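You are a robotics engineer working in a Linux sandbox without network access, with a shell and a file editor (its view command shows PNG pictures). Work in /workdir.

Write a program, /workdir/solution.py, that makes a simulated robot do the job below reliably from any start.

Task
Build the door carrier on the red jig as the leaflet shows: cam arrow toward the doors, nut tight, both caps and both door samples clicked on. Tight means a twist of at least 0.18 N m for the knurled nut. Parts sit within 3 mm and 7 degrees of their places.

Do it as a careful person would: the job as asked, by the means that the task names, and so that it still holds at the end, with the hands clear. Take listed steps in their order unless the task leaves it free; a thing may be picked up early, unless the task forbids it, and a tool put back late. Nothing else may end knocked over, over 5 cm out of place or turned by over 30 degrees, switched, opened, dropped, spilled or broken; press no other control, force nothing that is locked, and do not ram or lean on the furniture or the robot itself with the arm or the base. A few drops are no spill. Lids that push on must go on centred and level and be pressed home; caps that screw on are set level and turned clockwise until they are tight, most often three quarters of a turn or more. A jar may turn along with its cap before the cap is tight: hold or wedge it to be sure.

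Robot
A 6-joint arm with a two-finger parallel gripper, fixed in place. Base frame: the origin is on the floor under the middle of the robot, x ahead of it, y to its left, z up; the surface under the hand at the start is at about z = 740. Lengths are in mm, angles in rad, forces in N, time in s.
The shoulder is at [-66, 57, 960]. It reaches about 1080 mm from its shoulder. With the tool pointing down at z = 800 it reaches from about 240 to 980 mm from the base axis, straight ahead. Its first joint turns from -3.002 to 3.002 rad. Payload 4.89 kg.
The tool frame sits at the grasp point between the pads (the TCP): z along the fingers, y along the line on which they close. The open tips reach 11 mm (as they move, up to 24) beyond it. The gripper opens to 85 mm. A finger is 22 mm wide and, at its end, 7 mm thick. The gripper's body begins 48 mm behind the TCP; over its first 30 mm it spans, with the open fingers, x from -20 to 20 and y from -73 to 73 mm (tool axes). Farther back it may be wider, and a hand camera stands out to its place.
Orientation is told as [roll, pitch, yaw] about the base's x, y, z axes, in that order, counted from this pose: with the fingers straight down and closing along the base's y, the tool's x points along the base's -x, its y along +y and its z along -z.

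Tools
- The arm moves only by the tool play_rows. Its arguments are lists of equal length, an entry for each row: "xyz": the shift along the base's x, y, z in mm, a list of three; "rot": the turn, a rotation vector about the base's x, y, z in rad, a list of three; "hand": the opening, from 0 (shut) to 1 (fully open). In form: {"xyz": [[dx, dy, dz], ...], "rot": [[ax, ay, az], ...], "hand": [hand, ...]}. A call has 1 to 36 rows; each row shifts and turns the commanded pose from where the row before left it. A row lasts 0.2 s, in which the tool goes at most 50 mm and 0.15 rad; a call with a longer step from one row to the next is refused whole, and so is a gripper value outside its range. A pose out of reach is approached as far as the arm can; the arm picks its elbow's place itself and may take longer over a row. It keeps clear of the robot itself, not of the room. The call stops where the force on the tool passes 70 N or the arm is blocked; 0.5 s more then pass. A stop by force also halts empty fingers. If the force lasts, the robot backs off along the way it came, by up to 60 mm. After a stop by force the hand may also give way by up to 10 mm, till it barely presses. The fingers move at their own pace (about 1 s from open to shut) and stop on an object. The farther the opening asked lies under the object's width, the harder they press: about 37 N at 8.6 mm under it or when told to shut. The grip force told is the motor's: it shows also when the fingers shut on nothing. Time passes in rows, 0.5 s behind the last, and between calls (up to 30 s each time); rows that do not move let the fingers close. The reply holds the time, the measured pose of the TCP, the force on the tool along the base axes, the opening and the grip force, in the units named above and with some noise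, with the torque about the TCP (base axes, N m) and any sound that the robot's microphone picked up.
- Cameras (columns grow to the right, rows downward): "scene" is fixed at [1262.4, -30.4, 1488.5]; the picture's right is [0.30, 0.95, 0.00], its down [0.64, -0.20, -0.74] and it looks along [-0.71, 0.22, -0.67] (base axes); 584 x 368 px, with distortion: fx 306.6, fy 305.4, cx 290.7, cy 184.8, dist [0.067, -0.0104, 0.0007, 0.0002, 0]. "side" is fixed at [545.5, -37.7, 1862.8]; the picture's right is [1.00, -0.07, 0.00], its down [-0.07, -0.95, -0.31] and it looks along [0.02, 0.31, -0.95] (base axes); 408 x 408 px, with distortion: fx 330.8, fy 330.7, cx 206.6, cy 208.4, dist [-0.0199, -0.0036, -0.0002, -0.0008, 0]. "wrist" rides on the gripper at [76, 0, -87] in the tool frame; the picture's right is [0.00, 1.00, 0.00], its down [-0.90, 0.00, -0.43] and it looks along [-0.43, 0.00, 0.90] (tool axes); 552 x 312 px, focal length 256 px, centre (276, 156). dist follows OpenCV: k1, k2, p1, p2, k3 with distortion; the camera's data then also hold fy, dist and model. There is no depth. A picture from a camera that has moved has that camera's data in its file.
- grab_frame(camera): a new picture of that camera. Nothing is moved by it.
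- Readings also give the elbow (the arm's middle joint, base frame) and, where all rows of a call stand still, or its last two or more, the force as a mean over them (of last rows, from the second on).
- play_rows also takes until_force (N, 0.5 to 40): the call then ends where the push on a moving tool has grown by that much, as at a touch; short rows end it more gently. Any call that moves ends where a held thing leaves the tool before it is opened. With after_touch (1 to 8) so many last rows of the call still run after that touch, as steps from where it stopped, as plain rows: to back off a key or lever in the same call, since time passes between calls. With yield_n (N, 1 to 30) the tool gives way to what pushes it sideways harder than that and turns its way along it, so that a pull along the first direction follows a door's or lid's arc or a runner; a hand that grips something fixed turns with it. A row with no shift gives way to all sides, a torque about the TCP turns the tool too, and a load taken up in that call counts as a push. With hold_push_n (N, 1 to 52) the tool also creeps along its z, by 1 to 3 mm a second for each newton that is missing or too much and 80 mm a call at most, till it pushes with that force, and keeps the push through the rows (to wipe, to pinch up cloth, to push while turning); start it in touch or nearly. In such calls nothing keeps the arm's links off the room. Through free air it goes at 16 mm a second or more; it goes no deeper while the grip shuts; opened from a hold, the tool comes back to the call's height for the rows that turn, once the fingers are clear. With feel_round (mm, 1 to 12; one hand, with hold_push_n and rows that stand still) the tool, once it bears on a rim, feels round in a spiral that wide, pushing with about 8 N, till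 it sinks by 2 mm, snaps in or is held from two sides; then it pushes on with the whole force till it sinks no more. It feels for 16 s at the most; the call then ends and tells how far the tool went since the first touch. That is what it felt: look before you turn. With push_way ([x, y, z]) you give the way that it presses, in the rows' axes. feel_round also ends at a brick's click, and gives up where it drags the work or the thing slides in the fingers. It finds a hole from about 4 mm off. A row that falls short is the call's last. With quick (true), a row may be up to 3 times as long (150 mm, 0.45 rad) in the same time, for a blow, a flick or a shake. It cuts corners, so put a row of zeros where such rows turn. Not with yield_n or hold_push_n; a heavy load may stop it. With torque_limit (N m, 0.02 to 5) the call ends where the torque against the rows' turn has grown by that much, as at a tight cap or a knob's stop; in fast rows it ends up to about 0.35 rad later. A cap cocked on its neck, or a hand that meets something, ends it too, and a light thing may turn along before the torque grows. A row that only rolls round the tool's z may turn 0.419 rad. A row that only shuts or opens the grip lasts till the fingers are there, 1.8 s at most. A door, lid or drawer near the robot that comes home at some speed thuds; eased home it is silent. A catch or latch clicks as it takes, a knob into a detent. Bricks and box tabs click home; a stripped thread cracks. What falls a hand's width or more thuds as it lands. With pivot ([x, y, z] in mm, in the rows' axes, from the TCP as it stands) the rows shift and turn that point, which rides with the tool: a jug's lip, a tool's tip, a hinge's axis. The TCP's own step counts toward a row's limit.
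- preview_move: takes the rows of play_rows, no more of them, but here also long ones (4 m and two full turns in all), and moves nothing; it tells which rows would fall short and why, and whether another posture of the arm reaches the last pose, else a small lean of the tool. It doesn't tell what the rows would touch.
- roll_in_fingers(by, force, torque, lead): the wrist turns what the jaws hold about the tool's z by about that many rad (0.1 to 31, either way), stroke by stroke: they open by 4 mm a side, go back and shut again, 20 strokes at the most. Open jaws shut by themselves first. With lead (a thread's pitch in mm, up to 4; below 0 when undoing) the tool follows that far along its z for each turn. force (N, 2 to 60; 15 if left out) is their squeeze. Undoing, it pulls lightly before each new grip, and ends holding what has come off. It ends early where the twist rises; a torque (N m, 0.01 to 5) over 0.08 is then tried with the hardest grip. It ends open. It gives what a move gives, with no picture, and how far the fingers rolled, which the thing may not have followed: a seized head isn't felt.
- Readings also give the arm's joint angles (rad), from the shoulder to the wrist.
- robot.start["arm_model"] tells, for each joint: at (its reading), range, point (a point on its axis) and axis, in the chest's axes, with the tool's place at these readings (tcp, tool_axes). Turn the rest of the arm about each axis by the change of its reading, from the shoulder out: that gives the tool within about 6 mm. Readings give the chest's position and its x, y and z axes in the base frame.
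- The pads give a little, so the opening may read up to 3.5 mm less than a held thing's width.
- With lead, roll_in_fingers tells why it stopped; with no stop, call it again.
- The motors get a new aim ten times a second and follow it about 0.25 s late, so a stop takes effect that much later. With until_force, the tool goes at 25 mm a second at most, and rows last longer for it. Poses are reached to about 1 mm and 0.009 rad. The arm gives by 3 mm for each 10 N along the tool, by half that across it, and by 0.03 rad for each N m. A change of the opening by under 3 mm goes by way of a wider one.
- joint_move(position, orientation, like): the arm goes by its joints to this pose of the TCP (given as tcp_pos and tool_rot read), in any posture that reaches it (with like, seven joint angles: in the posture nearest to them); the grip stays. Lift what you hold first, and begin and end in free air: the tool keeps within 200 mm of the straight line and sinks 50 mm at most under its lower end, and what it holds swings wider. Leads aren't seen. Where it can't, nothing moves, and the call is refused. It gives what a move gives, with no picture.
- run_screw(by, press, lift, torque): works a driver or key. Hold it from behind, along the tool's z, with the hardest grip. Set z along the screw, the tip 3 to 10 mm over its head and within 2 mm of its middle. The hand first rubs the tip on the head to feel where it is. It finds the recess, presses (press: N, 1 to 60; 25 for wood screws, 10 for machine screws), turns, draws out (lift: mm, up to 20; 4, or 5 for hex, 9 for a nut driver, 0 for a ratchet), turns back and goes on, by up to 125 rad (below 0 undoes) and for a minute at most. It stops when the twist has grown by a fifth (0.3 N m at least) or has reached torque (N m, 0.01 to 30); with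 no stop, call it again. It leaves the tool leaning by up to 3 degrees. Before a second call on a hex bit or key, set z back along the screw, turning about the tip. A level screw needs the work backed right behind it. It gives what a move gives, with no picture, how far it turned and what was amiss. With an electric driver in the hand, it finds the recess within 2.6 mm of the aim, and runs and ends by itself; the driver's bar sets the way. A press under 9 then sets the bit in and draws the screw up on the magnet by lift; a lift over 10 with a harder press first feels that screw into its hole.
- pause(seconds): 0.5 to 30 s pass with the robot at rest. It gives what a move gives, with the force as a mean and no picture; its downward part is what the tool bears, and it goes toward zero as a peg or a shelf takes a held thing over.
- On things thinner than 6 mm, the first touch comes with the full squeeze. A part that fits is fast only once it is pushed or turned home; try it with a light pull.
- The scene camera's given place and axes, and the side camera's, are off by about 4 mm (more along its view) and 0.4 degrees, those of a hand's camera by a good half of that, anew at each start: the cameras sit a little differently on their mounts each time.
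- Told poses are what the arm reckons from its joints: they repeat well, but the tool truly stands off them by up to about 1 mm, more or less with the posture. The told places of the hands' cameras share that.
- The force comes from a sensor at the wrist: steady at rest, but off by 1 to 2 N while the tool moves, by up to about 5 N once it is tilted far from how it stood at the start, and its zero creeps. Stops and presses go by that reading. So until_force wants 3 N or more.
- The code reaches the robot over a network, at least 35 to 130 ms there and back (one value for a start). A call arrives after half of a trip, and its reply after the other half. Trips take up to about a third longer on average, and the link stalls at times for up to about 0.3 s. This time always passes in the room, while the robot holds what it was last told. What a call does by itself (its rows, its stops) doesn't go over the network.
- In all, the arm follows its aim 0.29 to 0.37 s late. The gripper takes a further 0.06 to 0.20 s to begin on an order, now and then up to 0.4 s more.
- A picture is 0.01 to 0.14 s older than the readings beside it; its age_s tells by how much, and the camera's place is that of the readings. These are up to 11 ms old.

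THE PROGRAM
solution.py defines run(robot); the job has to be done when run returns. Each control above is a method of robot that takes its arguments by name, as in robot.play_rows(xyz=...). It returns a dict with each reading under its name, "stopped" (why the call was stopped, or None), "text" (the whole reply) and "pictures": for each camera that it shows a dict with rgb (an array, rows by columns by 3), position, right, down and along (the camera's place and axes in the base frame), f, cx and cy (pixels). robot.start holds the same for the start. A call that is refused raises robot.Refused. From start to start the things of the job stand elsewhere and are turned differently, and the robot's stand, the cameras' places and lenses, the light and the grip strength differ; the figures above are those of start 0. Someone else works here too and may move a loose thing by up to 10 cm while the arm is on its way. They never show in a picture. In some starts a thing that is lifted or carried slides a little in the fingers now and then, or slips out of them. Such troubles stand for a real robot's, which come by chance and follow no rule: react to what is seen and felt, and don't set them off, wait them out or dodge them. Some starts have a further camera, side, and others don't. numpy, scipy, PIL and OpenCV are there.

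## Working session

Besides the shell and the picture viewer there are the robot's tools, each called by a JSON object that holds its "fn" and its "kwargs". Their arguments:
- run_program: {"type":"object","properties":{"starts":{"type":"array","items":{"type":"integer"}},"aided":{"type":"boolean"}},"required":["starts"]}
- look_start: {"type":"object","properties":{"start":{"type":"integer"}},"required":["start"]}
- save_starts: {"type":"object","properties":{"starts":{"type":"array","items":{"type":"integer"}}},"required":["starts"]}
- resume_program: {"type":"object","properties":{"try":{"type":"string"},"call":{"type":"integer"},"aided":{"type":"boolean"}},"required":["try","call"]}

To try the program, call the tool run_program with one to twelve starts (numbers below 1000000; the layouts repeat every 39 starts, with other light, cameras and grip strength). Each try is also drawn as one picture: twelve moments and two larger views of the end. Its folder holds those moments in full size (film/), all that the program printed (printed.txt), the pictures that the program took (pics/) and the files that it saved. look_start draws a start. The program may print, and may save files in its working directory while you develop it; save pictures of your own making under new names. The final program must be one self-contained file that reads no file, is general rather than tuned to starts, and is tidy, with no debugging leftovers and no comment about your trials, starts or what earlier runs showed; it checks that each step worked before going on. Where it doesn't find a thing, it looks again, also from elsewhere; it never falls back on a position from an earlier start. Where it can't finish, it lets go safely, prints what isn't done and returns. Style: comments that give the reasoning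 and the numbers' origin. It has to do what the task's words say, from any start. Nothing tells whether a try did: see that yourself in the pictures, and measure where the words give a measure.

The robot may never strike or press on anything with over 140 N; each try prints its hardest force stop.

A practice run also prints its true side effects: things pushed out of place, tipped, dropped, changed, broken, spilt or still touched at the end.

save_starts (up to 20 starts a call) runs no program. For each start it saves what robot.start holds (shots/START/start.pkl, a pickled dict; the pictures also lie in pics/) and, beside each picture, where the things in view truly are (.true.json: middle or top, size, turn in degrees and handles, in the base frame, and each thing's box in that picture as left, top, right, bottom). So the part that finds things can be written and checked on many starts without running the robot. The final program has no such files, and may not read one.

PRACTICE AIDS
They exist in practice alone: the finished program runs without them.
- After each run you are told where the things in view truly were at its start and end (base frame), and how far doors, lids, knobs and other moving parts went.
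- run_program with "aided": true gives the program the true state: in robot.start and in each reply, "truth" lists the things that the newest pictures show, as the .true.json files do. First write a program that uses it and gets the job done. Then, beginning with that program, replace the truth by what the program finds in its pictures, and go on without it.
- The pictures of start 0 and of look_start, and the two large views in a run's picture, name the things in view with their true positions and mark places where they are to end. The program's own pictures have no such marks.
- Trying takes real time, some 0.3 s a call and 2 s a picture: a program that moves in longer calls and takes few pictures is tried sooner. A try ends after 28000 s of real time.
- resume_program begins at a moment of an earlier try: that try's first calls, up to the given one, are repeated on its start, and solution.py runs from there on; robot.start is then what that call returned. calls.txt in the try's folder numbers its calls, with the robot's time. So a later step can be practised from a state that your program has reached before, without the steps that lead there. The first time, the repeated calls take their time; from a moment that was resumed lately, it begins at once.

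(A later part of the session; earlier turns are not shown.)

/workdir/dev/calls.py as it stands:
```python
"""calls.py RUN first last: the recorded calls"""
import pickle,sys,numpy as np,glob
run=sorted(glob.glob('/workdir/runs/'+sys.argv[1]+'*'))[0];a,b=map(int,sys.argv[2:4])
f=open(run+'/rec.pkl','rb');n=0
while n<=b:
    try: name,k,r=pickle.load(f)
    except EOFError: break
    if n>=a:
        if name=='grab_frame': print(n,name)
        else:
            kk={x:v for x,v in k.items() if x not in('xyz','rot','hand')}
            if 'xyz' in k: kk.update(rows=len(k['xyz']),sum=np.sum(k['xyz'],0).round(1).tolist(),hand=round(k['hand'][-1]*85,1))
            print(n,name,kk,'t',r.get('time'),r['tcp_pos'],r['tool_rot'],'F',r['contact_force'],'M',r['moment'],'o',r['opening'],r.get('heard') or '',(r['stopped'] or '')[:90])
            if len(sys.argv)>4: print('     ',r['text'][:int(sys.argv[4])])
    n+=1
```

```bash
cd /workdir; cat src/c_vision.py; cat dev/hooks.py
```

```text
# ======================================================================================
# Pictures, and fitting a shape's edges to them
# ======================================================================================

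# Colours as (log red/green, log blue/green), counted from the table's own blue, which takes
# out the light's and the camera's cast. Shadows leave these alone. Black and white are "grey".
COLOURS = {"table": [(0, 0)], "wood": [(0.33, -0.45)], "red": [(0.58, -0.16), (0.9, -0.2)],
           "blue": [(-0.16, 0.23)], "brass": [(0.38, -0.85)], "grey": [(0.18, -0.16)],
           "robot": [(-0.17, 0.03)]}


def chroma(rgb):
    logs = np.log(cv2.GaussianBlur(rgb.astype(np.float32), (0, 0), 0.7) + 8)
    return logs[..., ::2] - logs[..., 1:2]


class Camera:
    """What all pictures of one camera share: the correction of its told pose, and its cast."""

    def __init__(self):
        self.mount = np.eye(4)
        self.cast = np.array([-0.13, 0.07])  # the table in neutral light

    def learn_cast(self, seen):
        """Take the table's colour from chroma samples, of which most are the table's."""
        self.cast = np.median(seen, axis=0)
        for _ in range(4):
            off = np.linalg.norm(seen - self.cast, axis=1)
            self.cast = np.median(seen[off < off.min() + 0.07], axis=0)


class View:
    """One picture with the pose of its camera (x right, y down, z along the view)."""

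    def __init__(self, picture, camera=None, opening=None):
        self.f, self.centre = picture["f"], np.array([picture["cx"], picture["cy"]])
        rgb = np.ascontiguousarray(picture["rgb"])
        if "dist" in picture:
            lens = np.array([[self.f, 0, picture["cx"]], [0, picture["fy"], picture["cy"]], [0, 0, 1]])
            ideal = np.array([[self.f, 0, picture["cx"]], [0, self.f, picture["cy"]], [0, 0, 1]])
            rgb = cv2.undistort(rgb, lens, np.array(picture["dist"], float), None, ideal)
        self.rgb, self.camera = rgb, camera or Camera()
        axes = Rotation.from_matrix(np.array([picture[k] for k in ("right", "down", "along")]).T)
        self.told = pose(picture["position"], axes.as_matrix())
        self.screens = []  # (shape, pose) of what stands before everything else
        if opening is not None:
            self.screens.append((finger_shape(round(opening)), self.told @ inv(HAND_CAMERA)))

    def levels(self):
        return self.rgb.astype(np.float32)

    def tones(self):
        """For each of the COLOURS, and for "white" and "dark", how well each pixel matches it (0 to 1)."""
        seen = chroma(self.rgb) - self.camera.cast.astype(np.float32)
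        far = np.array([np.min([np.hypot(seen[..., 0] - a, seen[..., 1] - b) for a, b in spots], axis=0)
                        for spots in COLOURS.values()])
        share = np.exp((far.min(0) - far) / 0.025)
        tones = dict(zip(COLOURS, (share / share.sum(0)).astype(np.float16)))
        light = self.rgb.mean(2)
        tones["white"] = tones["grey"] * (light > 1.25 * np.average(light, weights=tones["table"] + 1e-4))
        tones["dark"] = tones["grey"] - tones["white"]
        return tones

    @property
    def T(self):
        return self.told @ self.camera.mount

    @property
    def eye(self):
        return self.T[:3, 3]

    def project(self, points):
        q = apply(inv(self.T), points)
        return self.centre + self.f * q[..., :2] / np.maximum(q[..., 2:], 1.0)

    def rays(self, pixels):
        p = (np.asarray(pixels, float) - self.centre) / self.f
        return np.concatenate([p, np.ones_like(p[..., :1])], -1) @ self.T[:3, :3].T

    def on_level(self, pixels, z):
        rays = self.rays(pixels)
        return self.eye + rays * (z - self.eye[2]) / np.minimum(rays[..., 2:], -1e-3)

    def inside(self, pixels, margin=2.0):
        size = np.array(self.rgb.shape[1::-1])
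        return ((pixels > margin) & (pixels < size - 1 - margin)).all(-1)

    def sees(self, points, others=()):
        """Which points lie in the picture, behind neither the hand nor the other things."""
        seen = self.inside(self.project(points))
        for shape, T in [*self.screens, *others]:
            if seen.any():
                seen[seen] = ~shape.hides(T, self.eye, points[seen])
        return seen

    def colours(self, pixels):
        p = np.asarray(pixels, np.float32)
        grid = p.reshape(-1, p.shape[-2] if p.ndim > 2 else 1, 2)
        out = cv2.remap(self.levels, grid, None, cv2.INTER_LINEAR, borderMode=cv2.BORDER_REPLICATE)
        return out.reshape(*p.shape[:-1], 3)

    def tone_at(self, colour, points):
        x, y = np.rint(self.project(points)).astype(int).T
        rows, columns = self.rgb.shape[:2]
        return self.tones[colour][y.clip(0, rows - 1), x.clip(0, columns - 1)].astype(float)

    def mask(self, solids, T):
        """The pixels that these solids of a thing at T cover."""
        corners = [apply(T, solid.reshape(-1, 3)) for solid in solids]
        return painted(self.rgb.shape[:2], [self.project(c) for c in corners if ((c - self.eye) @ self.T[:3, 2]).max() > 5])


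def painted(size, point_sets):
    """A mask of the convex hulls of some sets of (column, row) points."""
    out = np.zeros(size, np.uint8)
    for points in point_sets:
        hull = cv2.convexHull(np.clip(points, -2e4, 2e4).astype(np.float32))
        cv2.fillConvexPoly(out, np.round(hull * 8).astype(np.int32), 1, shift=3)
    return out


class Edges:
    """A shape's visible edge samples in one view, with the contrast along their normals."""

    STEP = 0.5  # px between the entries of a profile

    def __init__(self, view, shape, T, others, reach):
        index = shape.visible(T, view.eye)
        self.index = index = index[view.sees(apply(T, shape.points[index]), others)]
        self.count = len(index)
        if not self.count:
            return
        self.points = points = apply(T, shape.points[index])
        self.pixels = view.project(points)
        tangent = unit(view.project(points + 0.2 * shape.along[index] @ T[:3, :3].T) - self.pixels)
        self.normal = tangent[:, ::-1] * (1, -1)
        # pixels along the normal for each mm that a point moves
        q = apply(inv(view.T), points)
        self.gain = (np.c_[self.normal, -(self.normal * q[:, :2]).sum(1) / q[:, 2]]
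                     * view.f / q[:, 2:]) @ view.T[:3, :3].T
        self.offsets = np.arange(-np.ceil(reach), np.ceil(reach) + 0.01, self.STEP)
        s = np.r_[self.offsets[0] - [1, 0.5], self.offsets, self.offsets[-1] + [0.5, 1]]
        line = self.pixels[:, None] + s[:, None] * self.normal[:, None]
        left, mid, right = view.colours([line + k * tangent[:, None] for k in (-1, 0, 1)])
        strip = (left + mid + right) / 3
        across = np.linalg.norm(strip[:, 4:] - strip[:, :-4], axis=2)
        along = np.linalg.norm(ndimage.uniform_filter1d(left - right, 3, axis=1)[:, 2:-2], axis=2)
        self.slope = across
        # Contrast against the local brightness; edges that cross the sample's do not count.
        contrast = np.maximum(across - 0.6 * along, 0) / (strip[:, 2:-2].mean(2) + 25)
        peak = across >= ndimage.maximum_filter1d(across, 5, axis=1)
        peak[:, [0, -1]] = False
        self.strength = peak * contrast ** 2 / (contrast ** 2 + 0.12 ** 2)

    def jacobian(self, origin, axes):
        """Pixels per mm of shift and per rad of turn about `origin`, along the given axes."""
        return np.c_[self.gain @ axes, np.cross(self.points - origin, self.gain) @ axes]

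    def spread(self, width):
        """Profiles in which a peak also counts, for less, up to `width` px beside it."""
        out = self.strength.copy()
        for k in range(1, int(width / self.STEP) + 1):
            fade = 1 - (k * self.STEP / (width + self.STEP)) ** 2
            out[:, k:] = np.maximum(out[:, k:], fade * self.strength[:, :-k])
            out[:, :-k] = np.maximum(out[:, :-k], fade * self.strength[:, k:])
        return out

    def match(self, width):
        """Offset (px) and weight of the best peak near each sample."""
        vote = self.strength / (1 + (self.offsets / width) ** 2) ** 2
        best = np.clip(vote.argmax(1), 1, len(self.offsets) - 2)
        row = np.arange(self.count)
        a, b, c = (self.slope[row, best + k] for k in (-1, 0, 1))
        fine = np.clip(0.5 * (a - c) / np.minimum(a - 2 * b + c, -1e-3), -1, 1)
        return self.offsets[best] + fine * self.STEP, vote[row, best]


class Fit:
    def __init__(self, T, score, count):
        self.T, self.score, self.count = T, score, count


def nudged(T, delta, origin, axes):
    return pose(origin + axes @ delta[:3], axes @ delta[3:]) @ shifted(T, -origin)


def fit(shape, T, views, sigma, others=(), axes=None, pivot=None, search=True):
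    """The pose near T at which the shape's edges lie best on those of the pictures.

    sigma: how far T may be off (three mm, three rad; 0 keeps that freedom fixed), along
    `axes` and about `pivot` (a point of the shape). A coarse vote over many poses comes
    first, so that a neighbouring edge does not catch the fit; least squares follow.
    The score is the share of the visible edges that was found.
    """
    sigma = np.asarray(sigma, float)
    axes = np.eye(3) if axes is None else axes
    pivot = shape.middle if pivot is None else np.asarray(pivot, float)
    dice = np.random.default_rng(0)
    moved = np.zeros(6)

    def edges(reach):
        found = [Edges(v, shape, T, others, reach) for v in views]
        return [e for e in found if e.count]

    doubt = sigma
    while search:
        scale = max(v.f / np.linalg.norm(v.eye - apply(T, pivot)) for v in views)
        reach = 2.5 * scale * np.hypot(doubt[:3].max(), doubt[3:].max() * shape.radius * 0.7)
        if reach < 3:
            break
        found = edges(min(reach, 40) + 2)
        if not found:
            break
        trials = np.r_[np.zeros((1, 6)), dice.normal(size=(1200, 6))]
        votes = np.zeros(len(trials))
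        for e in found:
            some = np.unique(np.linspace(0, e.count - 1, 160).astype(int))
            table = np.pad(e.spread(max(1.0, reach / 6))[some], ((0, 0), (1, 1)))
            shift = e.jacobian(apply(T, pivot), axes)[some] @ (trials * doubt).T
            column = np.clip(np.rint((shift - e.offsets[0]) / e.STEP) + 1, 0, table.shape[1] - 1).astype(int)
            votes += np.take_along_axis(table, column, 1).mean(0) * e.count
        far = (((moved + trials * doubt) / np.maximum(sigma, 1e-9)) ** 2).sum(1)
        best = trials[np.argmax(votes / sum(e.count for e in found) - 0.004 * far)] * doubt
        T, moved, doubt = nudged(T, best, apply(T, pivot), axes), moved + best, doubt / 3
    score = count = 0
    for width in (2.0, 1.5, 1.0, 1.0):
        found = edges(4)
        count = sum(e.count for e in found)
        if count < 8:
            return Fit(T, 0.0, count)
        J = np.concatenate([e.jacobian(apply(T, pivot), axes) for e in found]) * sigma
        offset, weight = np.concatenate([e.match(width) for e in found], axis=1)
        score = np.concatenate([e.match(1.5)[1] for e in found]).mean()
        # The samples of an edge err alike (bevels, glints), so a view counts for 25 samples of 1 px at most.
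        weight /= np.concatenate([np.full(e.count, 1 + e.count / 25) for e in found])
        step = np.linalg.solve((J.T * weight) @ J + np.eye(6),
                               J.T @ (weight * offset) - moved / np.maximum(sigma, 1e-9)) * sigma
        T, moved = nudged(T, step, apply(T, pivot), axes), moved + step
    return Fit(T, score, count)


def calibrate(shape, T, views):
    """Correct the hand camera's mount on a shape seen from several sides.

    Returns the shape's pose. Each view may be off by a little on its own, as the arm's
    reckoning differs with its posture.
    """
    # how far off the mount (3 mm, 0.3 degrees), the level shape and the single views may be
    sigma = np.r_[[2.5] * 3, [0.005] * 3, 8, 8, 0.4, 0.001, 0.001, 0.05, [0.3] * (3 * len(views))]
    moved = np.r_[np.zeros(12), *[(fit(shape, T, [v], [4, 4, 3, 0, 0, 0]).T - T)[:3, 3] for v in views]]
    for width in (3, 3, 2.5, 2, 1.5, 1.2, 1, 1):
        normal, pull = np.eye(len(sigma)), -moved / sigma
        for k, view in enumerate(views):
            own = slice(12 + 3 * k, 15 + 3 * k)
            edges = Edges(view, shape, shifted(T, moved[own]), (), 2 * width + 2)
            if edges.count:
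                offset, weight = edges.match(width)
                J = np.zeros((edges.count, len(sigma)))
                J[:, :6] = -edges.jacobian(view.eye, view.T[:3, :3])
                J[:, 6:12], J[:, own] = edges.jacobian(T[:3, 3], np.eye(3)), edges.gain
                J *= sigma
                normal, pull = normal + (J.T * weight) @ J, pull + J.T @ (weight * offset)
        step = np.linalg.solve(normal, pull) * sigma
        views[0].camera.mount = views[0].camera.mount @ pose(step[:3], step[3:6])
        T, moved = nudged(T, step[6:12], T[:3, 3], np.eye(3)), moved + step
    return T
"""development only: logging, recording and checkpoints, installed into the program's globals"""
import pickle,time,sys,os,traceback,numpy as np,cv2
KIND={'carrier jig':'jig','carrier arm':'arm','pivot bush':'bush','left door holder':'left holder','right door holder':'right holder','pivot cap':'cap','door sample':'door','knurled nut':'nut','damper':'damper','cam':'cam','leaflet':'leaflet'}
class Rec:
    def __init__(s,robot,rec=True):
        s._r=robot;s.start=robot.start;s.Refused=robot.Refused;s.f=rec and open('rec.pkl','wb');s._log('start',{},robot.start);s.n=0;s.truth=[]
    def _log(s,name,k,r):
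        if not s.f: return
        r=dict(r)
        if r.get('pictures'): r['pictures']={c:{**p,'rgb':cv2.imencode('.png',p['rgb'])[1]} for c,p in r['pictures'].items()}
        pickle.dump((name,k,r),s.f);s.f.flush()
    def __getattr__(s,name):
        def f(**k):
            r=getattr(s._r,name)(**k);s.n+=1;s._log(name,k,r)
            if name=='grab_frame': s.truth=r.get('truth') or []
            if r.get('heard') or r.get('stopped') and 'changed by' not in r['stopped']: LOG('   !',name,r.get('heard'),(r.get('stopped') or '')[:110])
            return r
        return f
S=type('S',(),dict(f=None,robot=None,job=None))
def fmt(a):
    if isinstance(a,np.ndarray): return '['+' '.join('%.1f'%x for x in a.flat)+']'
    return '%.2f'%a if isinstance(a,(float,np.floating)) else str(a)
def LOG(*a):
    S.f.write('%d %.0f/%.0f '%(S.robot.n,S.job.hand.reply['time'] if S.job else 0,time.process_time())+' '.join(map(fmt,a))+'\n');S.f.flush()
def install(g,inject=None):
    G=type('G',(),{});G=G();G.__dict__=g
    def dp(A,B): return np.r_[(A-B)[:3,3],np.degrees(G.rotvec(A@G.inv(B)))]
    def tru(t):
        c=[x for x in S.robot.truth if KIND.get(x['name'])==t.kind]
        if not c: return ''
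        x=min(c,key=lambda x:np.linalg.norm(x['centre']-t.middle));return 'truth%s t%s'%(fmt(x['centre']-t.middle),x['tilt'])
    def wrap(owner,name,before=None,after=None):
        f=g[name] if owner is None else getattr(owner,name)
        def w(*a,**k):
            if before: before(*a,**k)
            r=f(*a,**k)
            if after: after(r,*a,**k)
            return r
        g.__setitem__(name,w) if owner is None else setattr(owner,name,w)
    wrap(None,'refit',None,lambda r,W,t,v,s,**k:LOG('  refit',sys._getframe(2).f_code.co_name,t.kind,r.score,r.count,dp(r.T,t.T),tru(G.Thing(t.kind,r.T))))
    wrap(None,'locate',None,lambda r,W,v,kind,*a:LOG('  locate',kind,len(v),*((r.score,r.match,'lead',min(r.lead,9.),'level',r.level,'tilt',np.degrees(G.tilt_of(r.T)),r.T[:3,3],tru(G.Thing(kind,r.T))) if r else [None])))
    wrap(None,'spot',None,lambda r,W,v,kind,*a:LOG('  spot',kind,len(v),*[T[:3,3].round() for T in r]))
    wrap(None,'find_large',None,lambda r,W,v,kind,*a:LOG('  large',kind,len(v),None if r is None else r[:3,3],'' if r is None else np.degrees(G.yaw_of(r))))
    wrap(G.Job,'pick',lambda j,p:LOG('PICK',p.thing.kind,'cost',p.cost,'lean',np.degrees([G.lean_of(p.pick.T),G.lean_of(p.place.T)]),'w',p.grasp.width,p.grasp.G[:3,3],'open',p.pick.opening,'to','seat' if hasattr(p.place,'seat') else p.place.T[:3,3]),lambda r,j,p:LOG('  held',j.hand.opening,dp(j.hand.grip,G.inv(p.grasp.G))))
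    wrap(G.Job,'lay_down',lambda j,v=None:LOG('LAY',j.hand.held.kind))
    wrap(G.Job,'insert',None,lambda r,j,st,v:LOG('INSERTED',st.name,r,'short',j.short(st,v),'off',st.seat()[:3,:3].T@(j.hand.T-j.aim_for(st,v))[:3,3],j.hand.heard,'F',j.hand.force))
    wrap(G.Job,'take_stock',lambda j:LOG('STOCK'))
    wrap(G.Planner,'push',None,lambda r,p,s:r and LOG('PUSH',r[0],np.degrees(G.lean_of(r[1]))))
    wrap(G.Hand,'touch',None,lambda r,h,s,f=6:LOG('  touch',sys._getframe(2).f_code.co_name,np.array(s,float),r,h.force) if r else None)
    g['print']=lambda *a:(LOG('>>',*a),None if a[0].endswith(': on') else print(*a))
    G.Thing.__getstate__=lambda t:{k:v for k,v in t.__dict__.items() if k not in('shape','_skin','_skin_pose')}
    def setst(t,d): t.__dict__.update(d);t._skin_pose=None;t.shape=G.SHAPES[t.kind]
    G.Thing.__setstate__=setst
    class Pk(pickle.Pickler):
        def persistent_id(s,o):
            if o is S.robot: return 'robot'
            if isinstance(o,type) and g.get(o.__name__) is o and o.__module__==g.get('__name__'): return o.__name__
            if isinstance(o,G.View): return 'None'
    class Un(pickle.Unpickler):
        def persistent_load(s,i): return S.robot if i=='robot' else None if i=='None' else g[i]
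    def save(j,name,work):
        os.makedirs('ck',exist_ok=True);r=j.hand.reply;j.hand.reply={k:v for k,v in r.items() if k!='pictures'}
        with open('ck/%d.pkl'%S.robot.n,'wb') as f:
            import io,zlib;b=io.BytesIO();Pk(b).dump(j);f.write(zlib.compress(b.getvalue(),1))
        LOG('=====',name)
    wrap(G.Job,'attempt',save)
    def restore(path):
        import io,zlib
        j=Un(io.BytesIO(zlib.decompress(open(path,'rb').read()))).load();j.scout.views=[];return j
    g['restore']=restore
    init=G.Job.__init__
    def newinit(j,robot):
        if g.get('RESUME'):
            j.__dict__.update(restore(g['RESUME']).__dict__)
            G.Scout.survey=lambda s:None
            steps=j.steps;g['leaflet_steps']=lambda jig:steps
        else: init(j,robot)
        S.job=j
    G.Job.__init__=newinit
    run=g['run']
    def traced(robot,rec=True):
        S.f=open('log.txt','w') if rec else sys.stdout;S.robot=Rec(robot,rec)
        if inject: inject(G,S,LOG)
        try: run(S.robot)
        except Exception:
            if rec: LOG(traceback.format_exc())
            raise
        if rec: print('cpu %.0f'%time.process_time())
    g['run']=traced
```

```bash
cd /workdir/runs/020_start46; grep -n -E "=====|>>|INSERTED|PICK|LAY|STOCK|  !" log.txt | cut -c1-200 | head -90; ls
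```

```text
17:18 48/18 ===== search for the parts
43:52 145/54 ===== right arm
44:52 145/55 PICK arm cost 0.45 lean [0.0 0.0] w 36.00 [90.0 0.0 4.5] open 49.00 to seat
54:68 179/56 INSERTED right arm True short 0.41 off [-0.8 -0.2 0.4]  F [-0.1 0.3 -1.0]
56:71 183/56 >> right arm: on
57:71 183/56 ===== left arm
58:71 183/56 PICK arm cost 0.37 lean [0.0 0.0] w 36.00 [90.0 0.0 4.5] open 49.00 to seat
68:89 213/57    ! play_rows None stopped in row 2: it sank and bears again, or is held from two sides; the commanded pose is now the measured o
69:89 220/57 INSERTED left arm True short -0.89 off [-3.4 -0.6 -0.9]  F [0.2 0.4 1.3]
71:92 222/57 >> left arm: on
72:92 222/57 ===== right damper
73:92 222/58 PICK damper cost 2.55 lean [15.0 15.0] w 50.00 [0.0 2.5 32.8] open 63.00 to seat
83:106 255/59 INSERTED right damper True short 1.63 off [-0.1 0.6 1.6]  F [0.5 0.7 1.3]
85:109 259/59 >> right damper: on
86:109 259/59 ===== left damper
87:109 259/60 PICK damper cost 4.01 lean [30.0 30.0] w 14.00 [4.3 0.0 36.4] open 27.00 to seat
97:124 293/61    ! play_rows None stopped in row 2: it sank and bears again, or is held from two sides; the commanded pose is now the measured o
98:124 304/61 INSERTED left damper True short 2.81 off [-1.5 -1.3 2.8]  F [0.0 -0.2 1.4]
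100:127 307/61 >> left damper: on
101:127 307/62 ===== cam
102:127 307/62 PICK cam cost 0.84 lean [0.0 0.0] w 56.00 [0.0 0.0 22.2] open 69.00 to seat
111:140 337/63 INSERTED cam True short 0.40 off [-0.0 0.0 0.4]  F [3.0 0.2 4.9]
113:143 341/63 >> cam: on
114:143 341/63 ===== nut
115:143 341/67 PICK door cost 1.86 lean [30.0 30.0] w 17.80 [-54.2 -8.9 100.4] open 30.80 to [654.3 770.8 840.4]
119:151 362/67 LAY door
122:160 383/71 PICK nut cost 7.19 lean [45.0 45.0] w 33.00 [5.2 0.0 26.5] open 46.00 to seat
126:169 405/72    ! play_rows None stopped in row 20: the held thing left the tool; the commanded pose is now the measured one
127:169 411/72 >> nut: the nut slipped out of the fingers
128:169 411/72 STOCK
138:178 429/78 PICK nut cost 1.34 lean [15.0 15.0] w 33.00 [4.7 0.0 27.7] open 46.00 to seat
140:186 446/78 >> nut: the fingers did not get round the nut
141:186 446/78 STOCK
149:195 460/83 PICK nut cost 0.51 lean [0.0 0.0] w 33.00 [0.0 0.0 25.8] open 46.00 to seat
159:213 494/84 INSERTED nut True short 9.46 off [0.5 -0.3 9.5]  F [-0.5 -0.5 1.8]
160:216 630/84    ! roll_in_fingers None the twist at the wrist rose to the torque asked for
162:219 670/84 >> nut: on
163:219 670/84 ===== right bush
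164:219 670/85 PICK bush cost 1.06 lean [0.0 0.0] w 26.00 [0.0 0.0 25.2] open 39.00 to seat
175:234 706/86 INSERTED right bush True short 0.32 off [1.1 0.5 0.3]  F [0.6 -0.5 1.3]
177:237 709/86 >> right bush: on
178:237 709/86 ===== left bush
179:237 709/87 PICK bush cost 0.99 lean [0.0 0.0] w 26.00 [0.0 0.0 25.2] open 39.00 to seat
190:253 744/88 INSERTED left bush True short 0.43 off [-0.3 -0.1 0.4]  F [0.8 0.4 0.2]
192:256 747/88 >> left bush: on
193:256 747/88 ===== right holder
194:256 747/88 PICK right holder cost 0.86 lean [0.0 0.0] w 44.80 [40.0 -6.5 25.8] open 57.80 to seat
205:270 784/90 INSERTED right holder True short 0.12 off [-0.5 0.9 0.1]  F [1.3 -0.4 0.7]
207:273 787/90 >> right holder: on
208:273 787/90 ===== left holder
209:273 787/90 PICK left holder cost 0.92 lean [0.0 0.0] w 44.80 [40.0 6.5 25.8] open 57.80 to seat
220:288 822/92 INSERTED left holder True short 0.21 off [-0.3 -0.5 0.2]  F [-0.2 0.1 0.9]
222:291 825/92 >> left holder: on
223:291 825/92 ===== right cap
224:291 825/93 PICK cap cost 0.76 lean [0.0 0.0] w 20.00 [4.0 0.0 26.2] open 33.00 to seat
234:305 854/94    ! play_rows snap 
235:305 856/94 INSERTED right cap True short -0.57 off [0.9 0.7 -0.6] snap F [-0.1 -1.2 6.5]
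237:308 859/94 >> right cap: on
238:308 859/94 ===== left cap
239:308 859/94 PICK cap cost 0.52 lean [0.0 0.0] w 20.00 [0.0 0.0 26.2] open 33.00 to seat
249:323 888/95    ! play_rows snap stopped in row 9: the force on the tool changed by as much as was asked; the commanded pose now lies on the ro
251:323 890/95 INSERTED left cap True short -0.45 off [0.3 0.3 -0.5] snap F [0.6 -0.8 0.4]
253:326 893/96 >> left cap: on
254:326 893/96 ===== right door
255:326 893/96 PICK door cost 0.40 lean [0.0 0.0] w 17.80 [47.0 -8.9 102.3] open 30.80 to seat
265:342 927/97    ! play_rows snap stopped in row 18: the force on the tool changed by as much as was asked; the commanded pose now lies on the r
267:342 931/97 INSERTED right door True short 0.63 off [0.6 -0.6 0.8] snap F [-1.5 0.8 -0.1]
269:345 934/97 >> right door: on
270:345 934/97 ===== left door
271:345 934/98 PICK door cost 2.49 lean [30.0 30.0] w 17.80 [-54.2 -8.9 100.4] open 30.80 to seat
281:361 966/99    ! play_rows snap stopped in row 17: the force on the tool changed by as much as was asked; the commanded pose now lies on the r
283:361 970/99 INSERTED left door True short -0.10 off [-0.5 0.1 0.8] snap F [0.8 -1.3 -0.6]
285:364 973/99 >> left door: on
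286:364 973/99 >> The door carrier is built.
calls.txt
ck
film
film.png
log.txt
pics
printed.txt
rec.pkl
solution.py
```

```bash
cd /workdir/runs/020_start46; sed -n 72,102p log.txt | cut -c1-220; cd /workdir; python dev/calls.py runs/020_start46 118 128 400; cat dev/see.py | head -30
```

```text
92 222/57 ===== right damper
92 222/58 PICK damper cost 2.55 lean [15.0 15.0] w 50.00 [0.0 2.5 32.8] open 63.00 to seat
95 230/58   refit pick damper 0.57 125 [-0.2 -0.8 0.0 -0.0 -0.0 -0.1] truth[-0.0 1.7 0.1] t0
99 238/58   refit pick damper 0.54 104 [-0.2 -0.7 0.2 -0.1 0.1 0.3] truth[-0.3 2.3 -0.1] t0
100 242/58   held 50.00 [-1.4 -0.1 -0.1 -0.1 -0.3 -0.1]
103 250/59   refit check_grip damper 0.52 103 [-0.2 0.0 -0.1 0.0 0.0 -0.0] truth[-1.0 0.1 -0.5] t4
103 250/59   refit check_grip damper 0.77 106 [-0.8 -0.8 -1.1 -1.7 1.8 -0.0] truth[-0.6 0.6 0.5] t4
103 250/59   refit check_grip damper 0.85 107 [-1.2 -0.8 -1.0 -2.0 2.1 -0.0] truth[-0.3 0.6 0.3] t4
103 250/59   refit <genexpr> jig 0.61 324 [-0.3 0.7 0.1 0.0 0.0 -0.0] truth[0.1 0.5 -0.4] t0
103 250/59   refit <genexpr> jig 0.63 324 [-0.2 0.9 0.0 -0.0 -0.0 -0.2] truth[0.2 0.2 -0.4] t0
106 255/59   touch insert [0.0 0.0 -16.0] True [0.5 0.7 1.3]
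106 255/59 INSERTED right damper True short 1.63 off [-0.1 0.6 1.6]  F [0.5 0.7 1.3]
109 259/59   refit seated damper 0.72 88 [-0.6 0.3 -0.1 0.0 -0.0 -0.0] truth[0.4 0.0 -0.0] t0
109 259/59 >> right damper: on
109 259/59 ===== left damper
109 259/60 PICK damper cost 4.01 lean [30.0 30.0] w 14.00 [4.3 0.0 36.4] open 27.00 to seat
112 267/60   refit pick damper 0.55 116 [-1.3 2.1 0.0 0.0 -0.0 -0.9] truth[1.6 -0.8 0.1] t0
116 275/60   refit pick damper 0.52 83 [0.5 -0.2 -0.3 0.3 -0.1 0.5] truth[1.4 -1.4 1.4] t0
117 278/60   held 14.00 [0.3 -0.2 -0.4 -0.1 -0.3 -0.5]
120 288/61   refit check_grip damper 0.51 83 [-0.0 -0.1 0.1 0.0 0.0 0.0] truth[-2.3 1.9 0.4] t1
120 288/61   refit check_grip damper 0.59 83 [-0.0 0.0 -0.3 -0.8 -0.8 0.0] truth[-2.1 1.6 0.9] t1
120 288/61   refit check_grip damper 0.59 82 [-0.3 0.2 -0.1 -0.7 -0.6 0.1] truth[-1.8 1.5 0.7] t1
120 288/61   refit <genexpr> jig 0.53 350 [-0.1 0.0 0.0 0.0 -0.0 0.0] truth[0.3 0.5 -0.4] t0
120 288/61   refit <genexpr> jig 0.52 350 [-0.2 0.0 0.0 -0.0 -0.0 0.0] truth[0.3 0.5 -0.4] t0
123 293/61   touch insert [0.0 0.0 -16.0] True [0.4 0.5 0.3]
124 293/61    ! play_rows None stopped in row 2: it sank and bears again, or is held from two sides; the commanded pose is now the measured o
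124 304/61 INSERTED left damper True short 2.81 off [-1.5 -1.3 2.8]  F [0.0 -0.2 1.4]
127 307/61   refit seated damper 0.49 98 [0.5 0.1 0.1 -0.0 0.0 0.1] truth[-1.8 2.2 5.7] t12
127 307/61 >> left damper: on
127 307/62 ===== cam
127 307/62 PICK cam cost 0.84 lean [0.0 0.0] w 56.00 [0.0 0.0 22.2] open 69.00 to seat
"""see.py RUN CKPT call,call,.. [k] [w h]: overlays of the refits made at these calls -> v/see.png"""
import sys,lib,hooks,replay,cv2,numpy as np
run,ck,calls=sys.argv[1],int(sys.argv[2]),list(map(int,sys.argv[3].split(',')))
k=float(sys.argv[4]) if len(sys.argv)>4 else 3;size=tuple(map(int,sys.argv[5:7])) or (460,400);ims=[]
f=lib.refit
def refit(W,t,v,s,**kw):
    r=f(W,t,v,s,**kw)
    if hooks.S.robot.n in calls:
        if not ims or ims[-1][0]!=hooks.S.robot.n: ims.append((hooks.S.robot.n,lib.overlay(v[-1],[],k,size,at=lib.apply(r.T,t.shape.middle),text=str(hooks.S.robot.n))))
        ims.append((hooks.S.robot.n,lib.overlay(v[-1],[(t.shape,r.T)],k,size,text='%d %s %.2f'%(hooks.S.robot.n,t.kind,r.score))))
    return r
lib.refit=refit
replay.replay(run,ck,max(calls))
cv2.imwrite('/workdir/v/see.png',lib.grid([i for _,i in ims],max(1,1850//size[0])))Traceback (most recent call last):
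  File "/workdir/dev/calls.py", line 3, in <module>
    run=sorted(glob.glob('/workdir/runs/'+sys.argv[1]+'*'))[0];a,b=map(int,sys.argv[2:4])
        ~~~~~~~~~~~~~~~~~~~~~~~~~~~~~~~~~~~~~~~~~~~~~~~~~~~^^^
IndexError: list index out of range
```

```bash
cd /workdir/dev; export OMP_NUM_THREADS=1 OPENBLAS_NUM_THREADS=1; python calls.py 020_start46 118 128 400; python see.py 020_start46 109 109,112,116,120,127 4 360 300 | tail -3
```

```text
118 play_rows {'rows': 27, 'sum': [118.9, 360.7, 146.7], 'hand': 2.0} t 285.4 [767.8, 552.4, 946.6] [0.012, -0.518, -0.804] F [-0.4, 0.5, -0.6] M [-0.09, -0.06, -0.01] o 14.0  
      time: 285.4
tcp_pos: [767.8, 552.4, 946.6]
tool_rot: [0.012, -0.518, -0.804]
contact_force: [-0.4, 0.5, -0.6]
moment: [-0.09, -0.06, -0.01]
opening: 14.0
finger_force: 28.0
joint angles: [0.646, 1.157, 0.0, 0.368, 1.607, 2.084, 1.424]
elbow: [367.0, 240.0, 1131.0]
joints allow a turn about the tool's z of: [1.571, -4.363]
chest position: [-0.0, 0.2, 959.9]
chest axes: [[1.0, 0.0, 0.0], [0.0, 1.0, 
119 play_rows {'until_force': 10, 'rows': 9, 'sum': [0.0, 0.0, -40.0], 'hand': 2.0} t 288.0 [768.2, 552.1, 907.9] [0.012, -0.518, -0.804] F [0.2, 0.8, -0.4] M [-0.13, 0.03, -0.05] o 14.0  
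      time: 288.0
tcp_pos: [768.2, 552.1, 907.9]
tool_rot: [0.012, -0.518, -0.804]
contact_force: [0.2, 0.8, -0.4]
moment: [-0.13, 0.03, -0.05]
opening: 14.0
finger_force: 28.0
joint angles: [0.646, 1.157, 0.0, 0.468, 1.709, 2.084, 1.424]
elbow: [367.0, 240.0, 1131.0]
joints allow a turn about the tool's z of: [1.571, -4.363]
chest position: [-0.0, 0.2, 959.9]
chest axes: [[1.0, 0.0, 0.0], [0.0, 1.0, 0.
120 grab_frame
121 play_rows {'until_force': 7, 'rows': 4, 'sum': [-0.1, 0.0, -18.0], 'hand': 2.0} t 289.8 [768.1, 552.1, 889.8] [0.012, -0.518, -0.804] F [0.3, 0.5, -0.4] M [-0.07, 0.06, -0.04] o 14.0  
      time: 289.8
tcp_pos: [768.1, 552.1, 889.8]
tool_rot: [0.012, -0.518, -0.804]
contact_force: [0.3, 0.5, -0.4]
moment: [-0.07, 0.06, -0.04]
opening: 14.0
finger_force: 28.3
joint angles: [0.646, 1.164, 0.0, 0.501, 1.749, 2.084, 1.424]
elbow: [367.9, 240.1, 1128.1]
joints allow a turn about the tool's z of: [1.571, -4.363]
chest position: [-0.0, 0.2, 959.9]
chest axes: [[1.0, 0.0, 0.0], [0.0, 1.0, 0.
122 play_rows {'rows': 1, 'sum': [1.0, 1.0, 0.0], 'hand': 2.0} t 290.8 [769.1, 552.9, 889.5] [0.005, -0.513, -0.799] F [0.1, 0.9, -0.5] M [-0.12, 0.02, -0.05] o 14.0  
      time: 290.8
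tcp_pos: [769.1, 552.9, 889.5]
tool_rot: [0.005, -0.513, -0.799]
contact_force: [0.1, 0.9, -0.5]
moment: [-0.12, 0.02, -0.05]
opening: 14.0
finger_force: 27.9
joint angles: [0.644, 1.176, 0.0, 0.471, 1.724, 2.079, 1.424]
elbow: [370.1, 241.2, 1123.1]
joints allow a turn about the tool's z of: [1.571, -4.363]
chest position: [-0.0, 0.2, 959.9]
chest axes: [[1.0, 0.0, 0.0], [0.0, 1.0, 0.
123 play_rows {'until_force': 7, 'rows': 9, 'sum': [0.0, 0.0, -16.0], 'hand': 2.0} t 292.7 [769.1, 553.1, 884.6] [0.005, -0.513, -0.801] F [0.4, 0.5, 0.3] M [-0.08, 0.06, -0.03] o 14.0  stopped in row 7: the force on the tool changed by as much as was asked; the commanded pos
      time: 292.7
tcp_pos: [769.1, 553.1, 884.6]
tool_rot: [0.005, -0.513, -0.801]
contact_force: [0.4, 0.5, 0.3]
moment: [-0.08, 0.06, -0.03]
opening: 14.0
finger_force: 28.2
joint angles: [0.644, 1.18, 0.0, 0.478, 1.735, 2.079, 1.424]
elbow: [370.1, 241.2, 1122.0]
joints allow a turn about the tool's z of: [1.571, -4.363]
chest position: [-0.0, 0.2, 959.9]
chest axes: [[1.0, 0.0, 0.0], [0.0, 1.0, 0.0]
124 play_rows {'hold_push_n': 10, 'feel_round': 3, 'push_way': [0.00045678500225515984, 0.00032922662536681043, -0.9999998414786329], 'rows': 2, 'sum': [0.0, 0.0, 0.0], 'hand': 2.0} t 304.2 [771.4, 552.5, 879.3] [-0.019, -0.49, -0.778] F [0.0, -0.2, 1.4] M [-0.19, 0.06, -0.11] o 14.0  stopped in row 2: it sank and bears again, or is held from two sides; the commanded pose i
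      time: 304.2
tcp_pos: [771.4, 552.5, 879.3]
tool_rot: [-0.019, -0.49, -0.778]
contact_force: [0.0, -0.2, 1.4]
mean force: [0.76, -0.81, 7.35]
moment: [-0.19, 0.06, -0.11]
opening: 14.0
finger_force: 28.1
joint angles: [0.637, 1.203, 0.0, 0.436, 1.698, 2.058, 1.405]
elbow: [374.1, 241.9, 1113.0]
joints allow a turn about the tool's z of: [1.571, -4.363]
the tool went since the first touch: [2.0, -0.
125 play_rows {'rows': 1, 'sum': [0.0, 0.0, 0.0], 'hand': 22.0} t 305.5 [771.4, 552.5, 878.5] [-0.019, -0.49, -0.778] F [0.6, 1.0, -0.3] M [-0.16, 0.08, -0.09] o 22.0  
      time: 305.5
tcp_pos: [771.4, 552.5, 878.5]
tool_rot: [-0.019, -0.49, -0.778]
contact_force: [0.6, 1.0, -0.3]
mean force: [0.46, 0.87, -0.06]
moment: [-0.16, 0.08, -0.09]
opening: 22.0
finger_force: 0.0
joint angles: [0.637, 1.201, 0.0, 0.44, 1.702, 2.058, 1.405]
elbow: [374.1, 241.9, 1113.0]
joints allow a turn about the tool's z of: [1.571, -4.363]
chest position: [-0.0, 0.2, 959.9]
chest axes: [
126 play_rows {'rows': 4, 'sum': [-15.9, 15.9, 39.0], 'hand': 22.0} t 307.1 [755.5, 569.2, 917.4] [-0.017, -0.49, -0.779] F [0.5, 0.4, -0.2] M [-0.07, 0.08, -0.07] o 22.0  
      time: 307.1
tcp_pos: [755.5, 569.2, 917.4]
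tool_rot: [-0.017, -0.49, -0.779]
contact_force: [0.5, 0.4, -0.2]
moment: [-0.07, 0.08, -0.07]
opening: 22.0
finger_force: 0.0
joint angles: [0.663, 1.201, 0.0, 0.339, 1.587, 2.059, 1.433]
elbow: [368.2, 250.0, 1114.1]
joints allow a turn about the tool's z of: [1.571, -4.363]
chest position: [-0.0, 0.2, 959.9]
chest axes: [[1.0, 0.0, 0.0], [0.0, 1.0, 0.0
127 grab_frame
128 play_rows {'rows': 10, 'sum': [-148.8, 157.2, -59.1], 'hand': 69.0} t 311.0 [606.8, 726.1, 858.4] [-0.003, 0.003, 0.002] F [0.5, 0.0, 0.2] M [0.01, 0.06, -0.01] o 68.8  
      time: 311.0
tcp_pos: [606.8, 726.1, 858.4]
tool_rot: [-0.003, 0.003, 0.002]
contact_force: [0.5, 0.0, 0.2]
moment: [0.01, 0.06, -0.01]
opening: 68.8
finger_force: 0.0
joint angles: [0.777, 1.293, 0.0, 0.215, 1.504, 1.571, 0.777]
elbow: [346.0, 291.9, 1076.0]
joints allow a turn about the tool's z of: [2.269, -3.84]
chest position: [-0.0, 0.2, 959.9]
chest axes: [[1.0, 0.0, 0.0], [0.0, 1.0, 0.0], [
127 307/7 ===== cam
127 307/8 PICK cam cost 0.84 lean [0.0 0.0] w 56.00 [0.0 0.0 22.2] open 69.00 to seat
end
```

View /workdir/v/see.png

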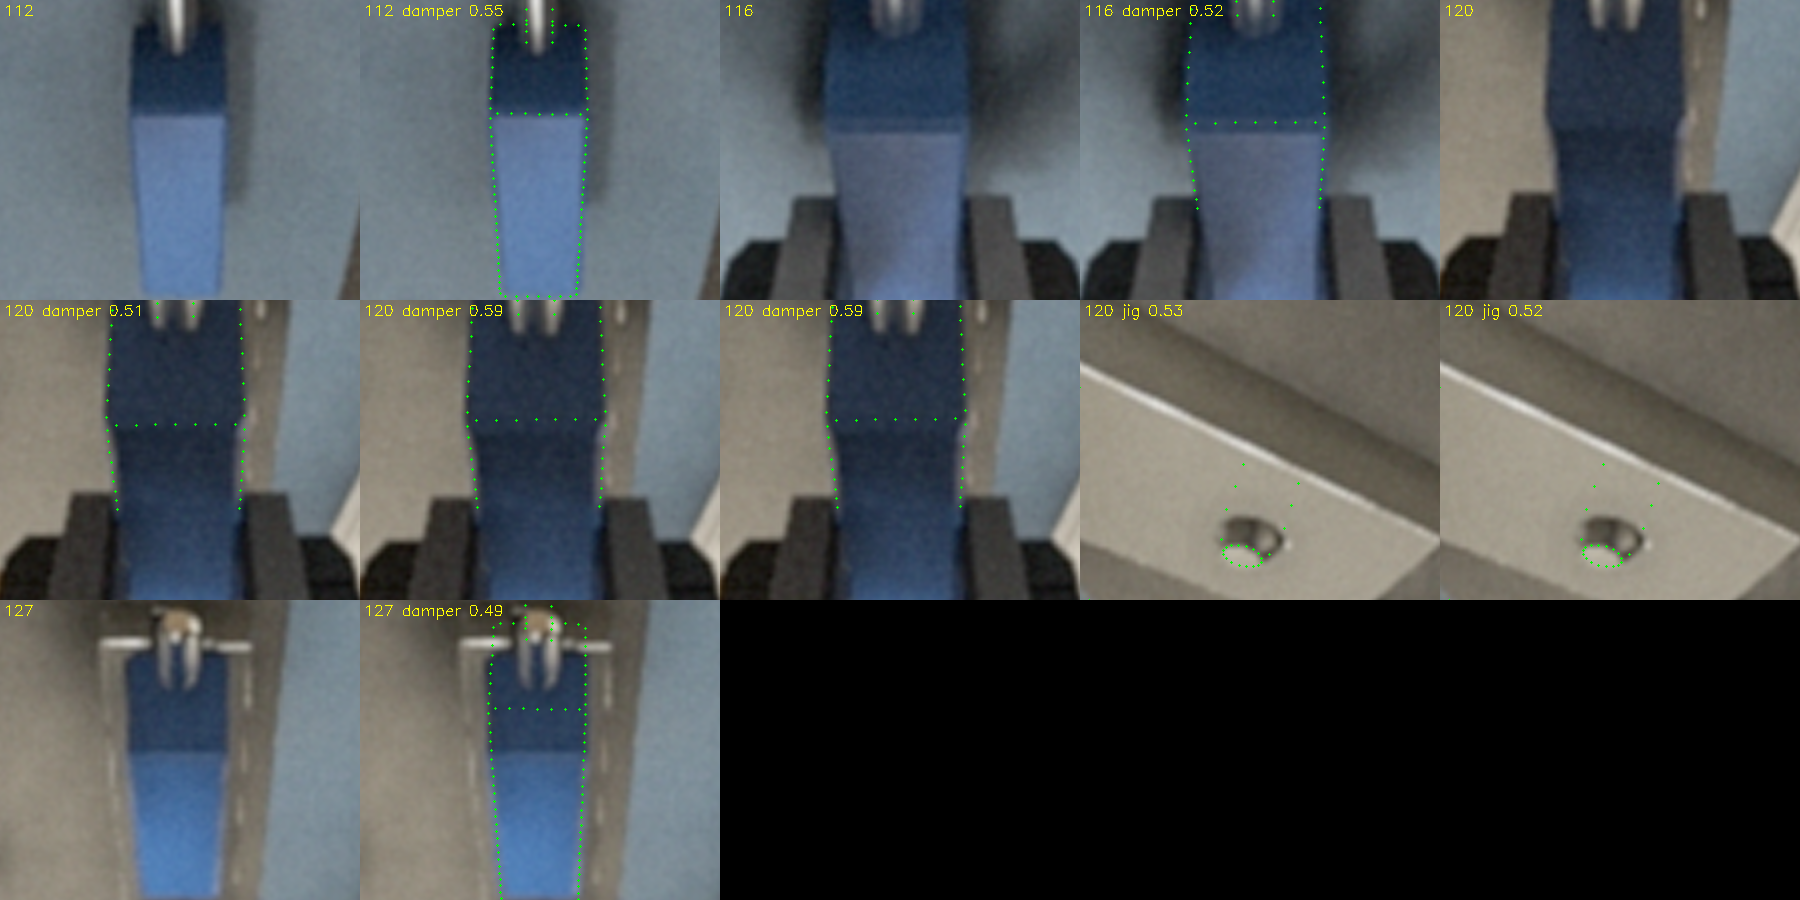

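```bash
cd /workdir/runs; for s in 86 32 24 55; do echo "--- $s"; grep -n -E ">>|  !" 020_start$s/log.txt | grep -v -E ": on$|snap|roll_in" | cut -c1-170; done; echo; grep -h "left the tool" */log.txt | cut -c1-70 | awk '{print $9}' | tr '\n' ' '
```

```text
--- 86
54:80 241/56 >> search for the parts: a bush is nowhere to be seen
111:161 401/75    ! play_rows None stopped in row 2: it sank and bears again, or is held from two sides; the commanded pose is now the measured o
218:296 882/92 >> left holder: the left holder is not where it was
258:343 990/106 >> left cap: the cap is not where it was
346:472 1270/143 >> The door carrier is built.
--- 32
109:141 332/67    ! play_rows None stopped in row 2: it sank and bears again, or is held from two sides; the commanded pose is now the measured o
185:234 690/76    ! play_rows None stopped in row 2: it sank and bears again, or is held from two sides; the commanded pose is now the measured o
215:275 780/85 >> left cap: the cap is not where it was
225:287 804/91 >> left cap: the cap is not where it was
302:403 1062/121 >> The door carrier is built.
--- 24
71:97 234/65    ! play_rows None stopped in row 2: it sank and bears again, or is held from two sides; the commanded pose is now the measured o
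93:128 293/66    ! play_rows thud stopped in row 14: the held thing left the tool; the commanded pose is now the measured one
94:128 297/66 >> left damper: the damper slipped out of the fingers
227:289 803/87 >> left cap: the cap does not sit in the fingers as it did
245:314 855/94 >> left cap: the cap does not sit in the fingers as it did
311:400 1042/109 >> The door carrier is built.
--- 55
127:186 446/79    ! play_rows None stopped in row 2: it sank and bears again, or is held from two sides; the commanded pose is now the measured o
188:260 777/88    ! play_rows None stopped in row 2: it sank and bears again, or is held from two sides; the commanded pose is now the measured o
204:277 818/90    ! play_rows None stopped in row 2: it sank and bears again, or is held from two sides; the commanded pose is now the measured o
224:300 874/103 >> left cap: no grip takes the cap to its seat
328:459 1230/148 >> The door carrier is built.

5: 5: 10: 10: 7: 3: 8: 8: 3: 14: 20: 12: 
```

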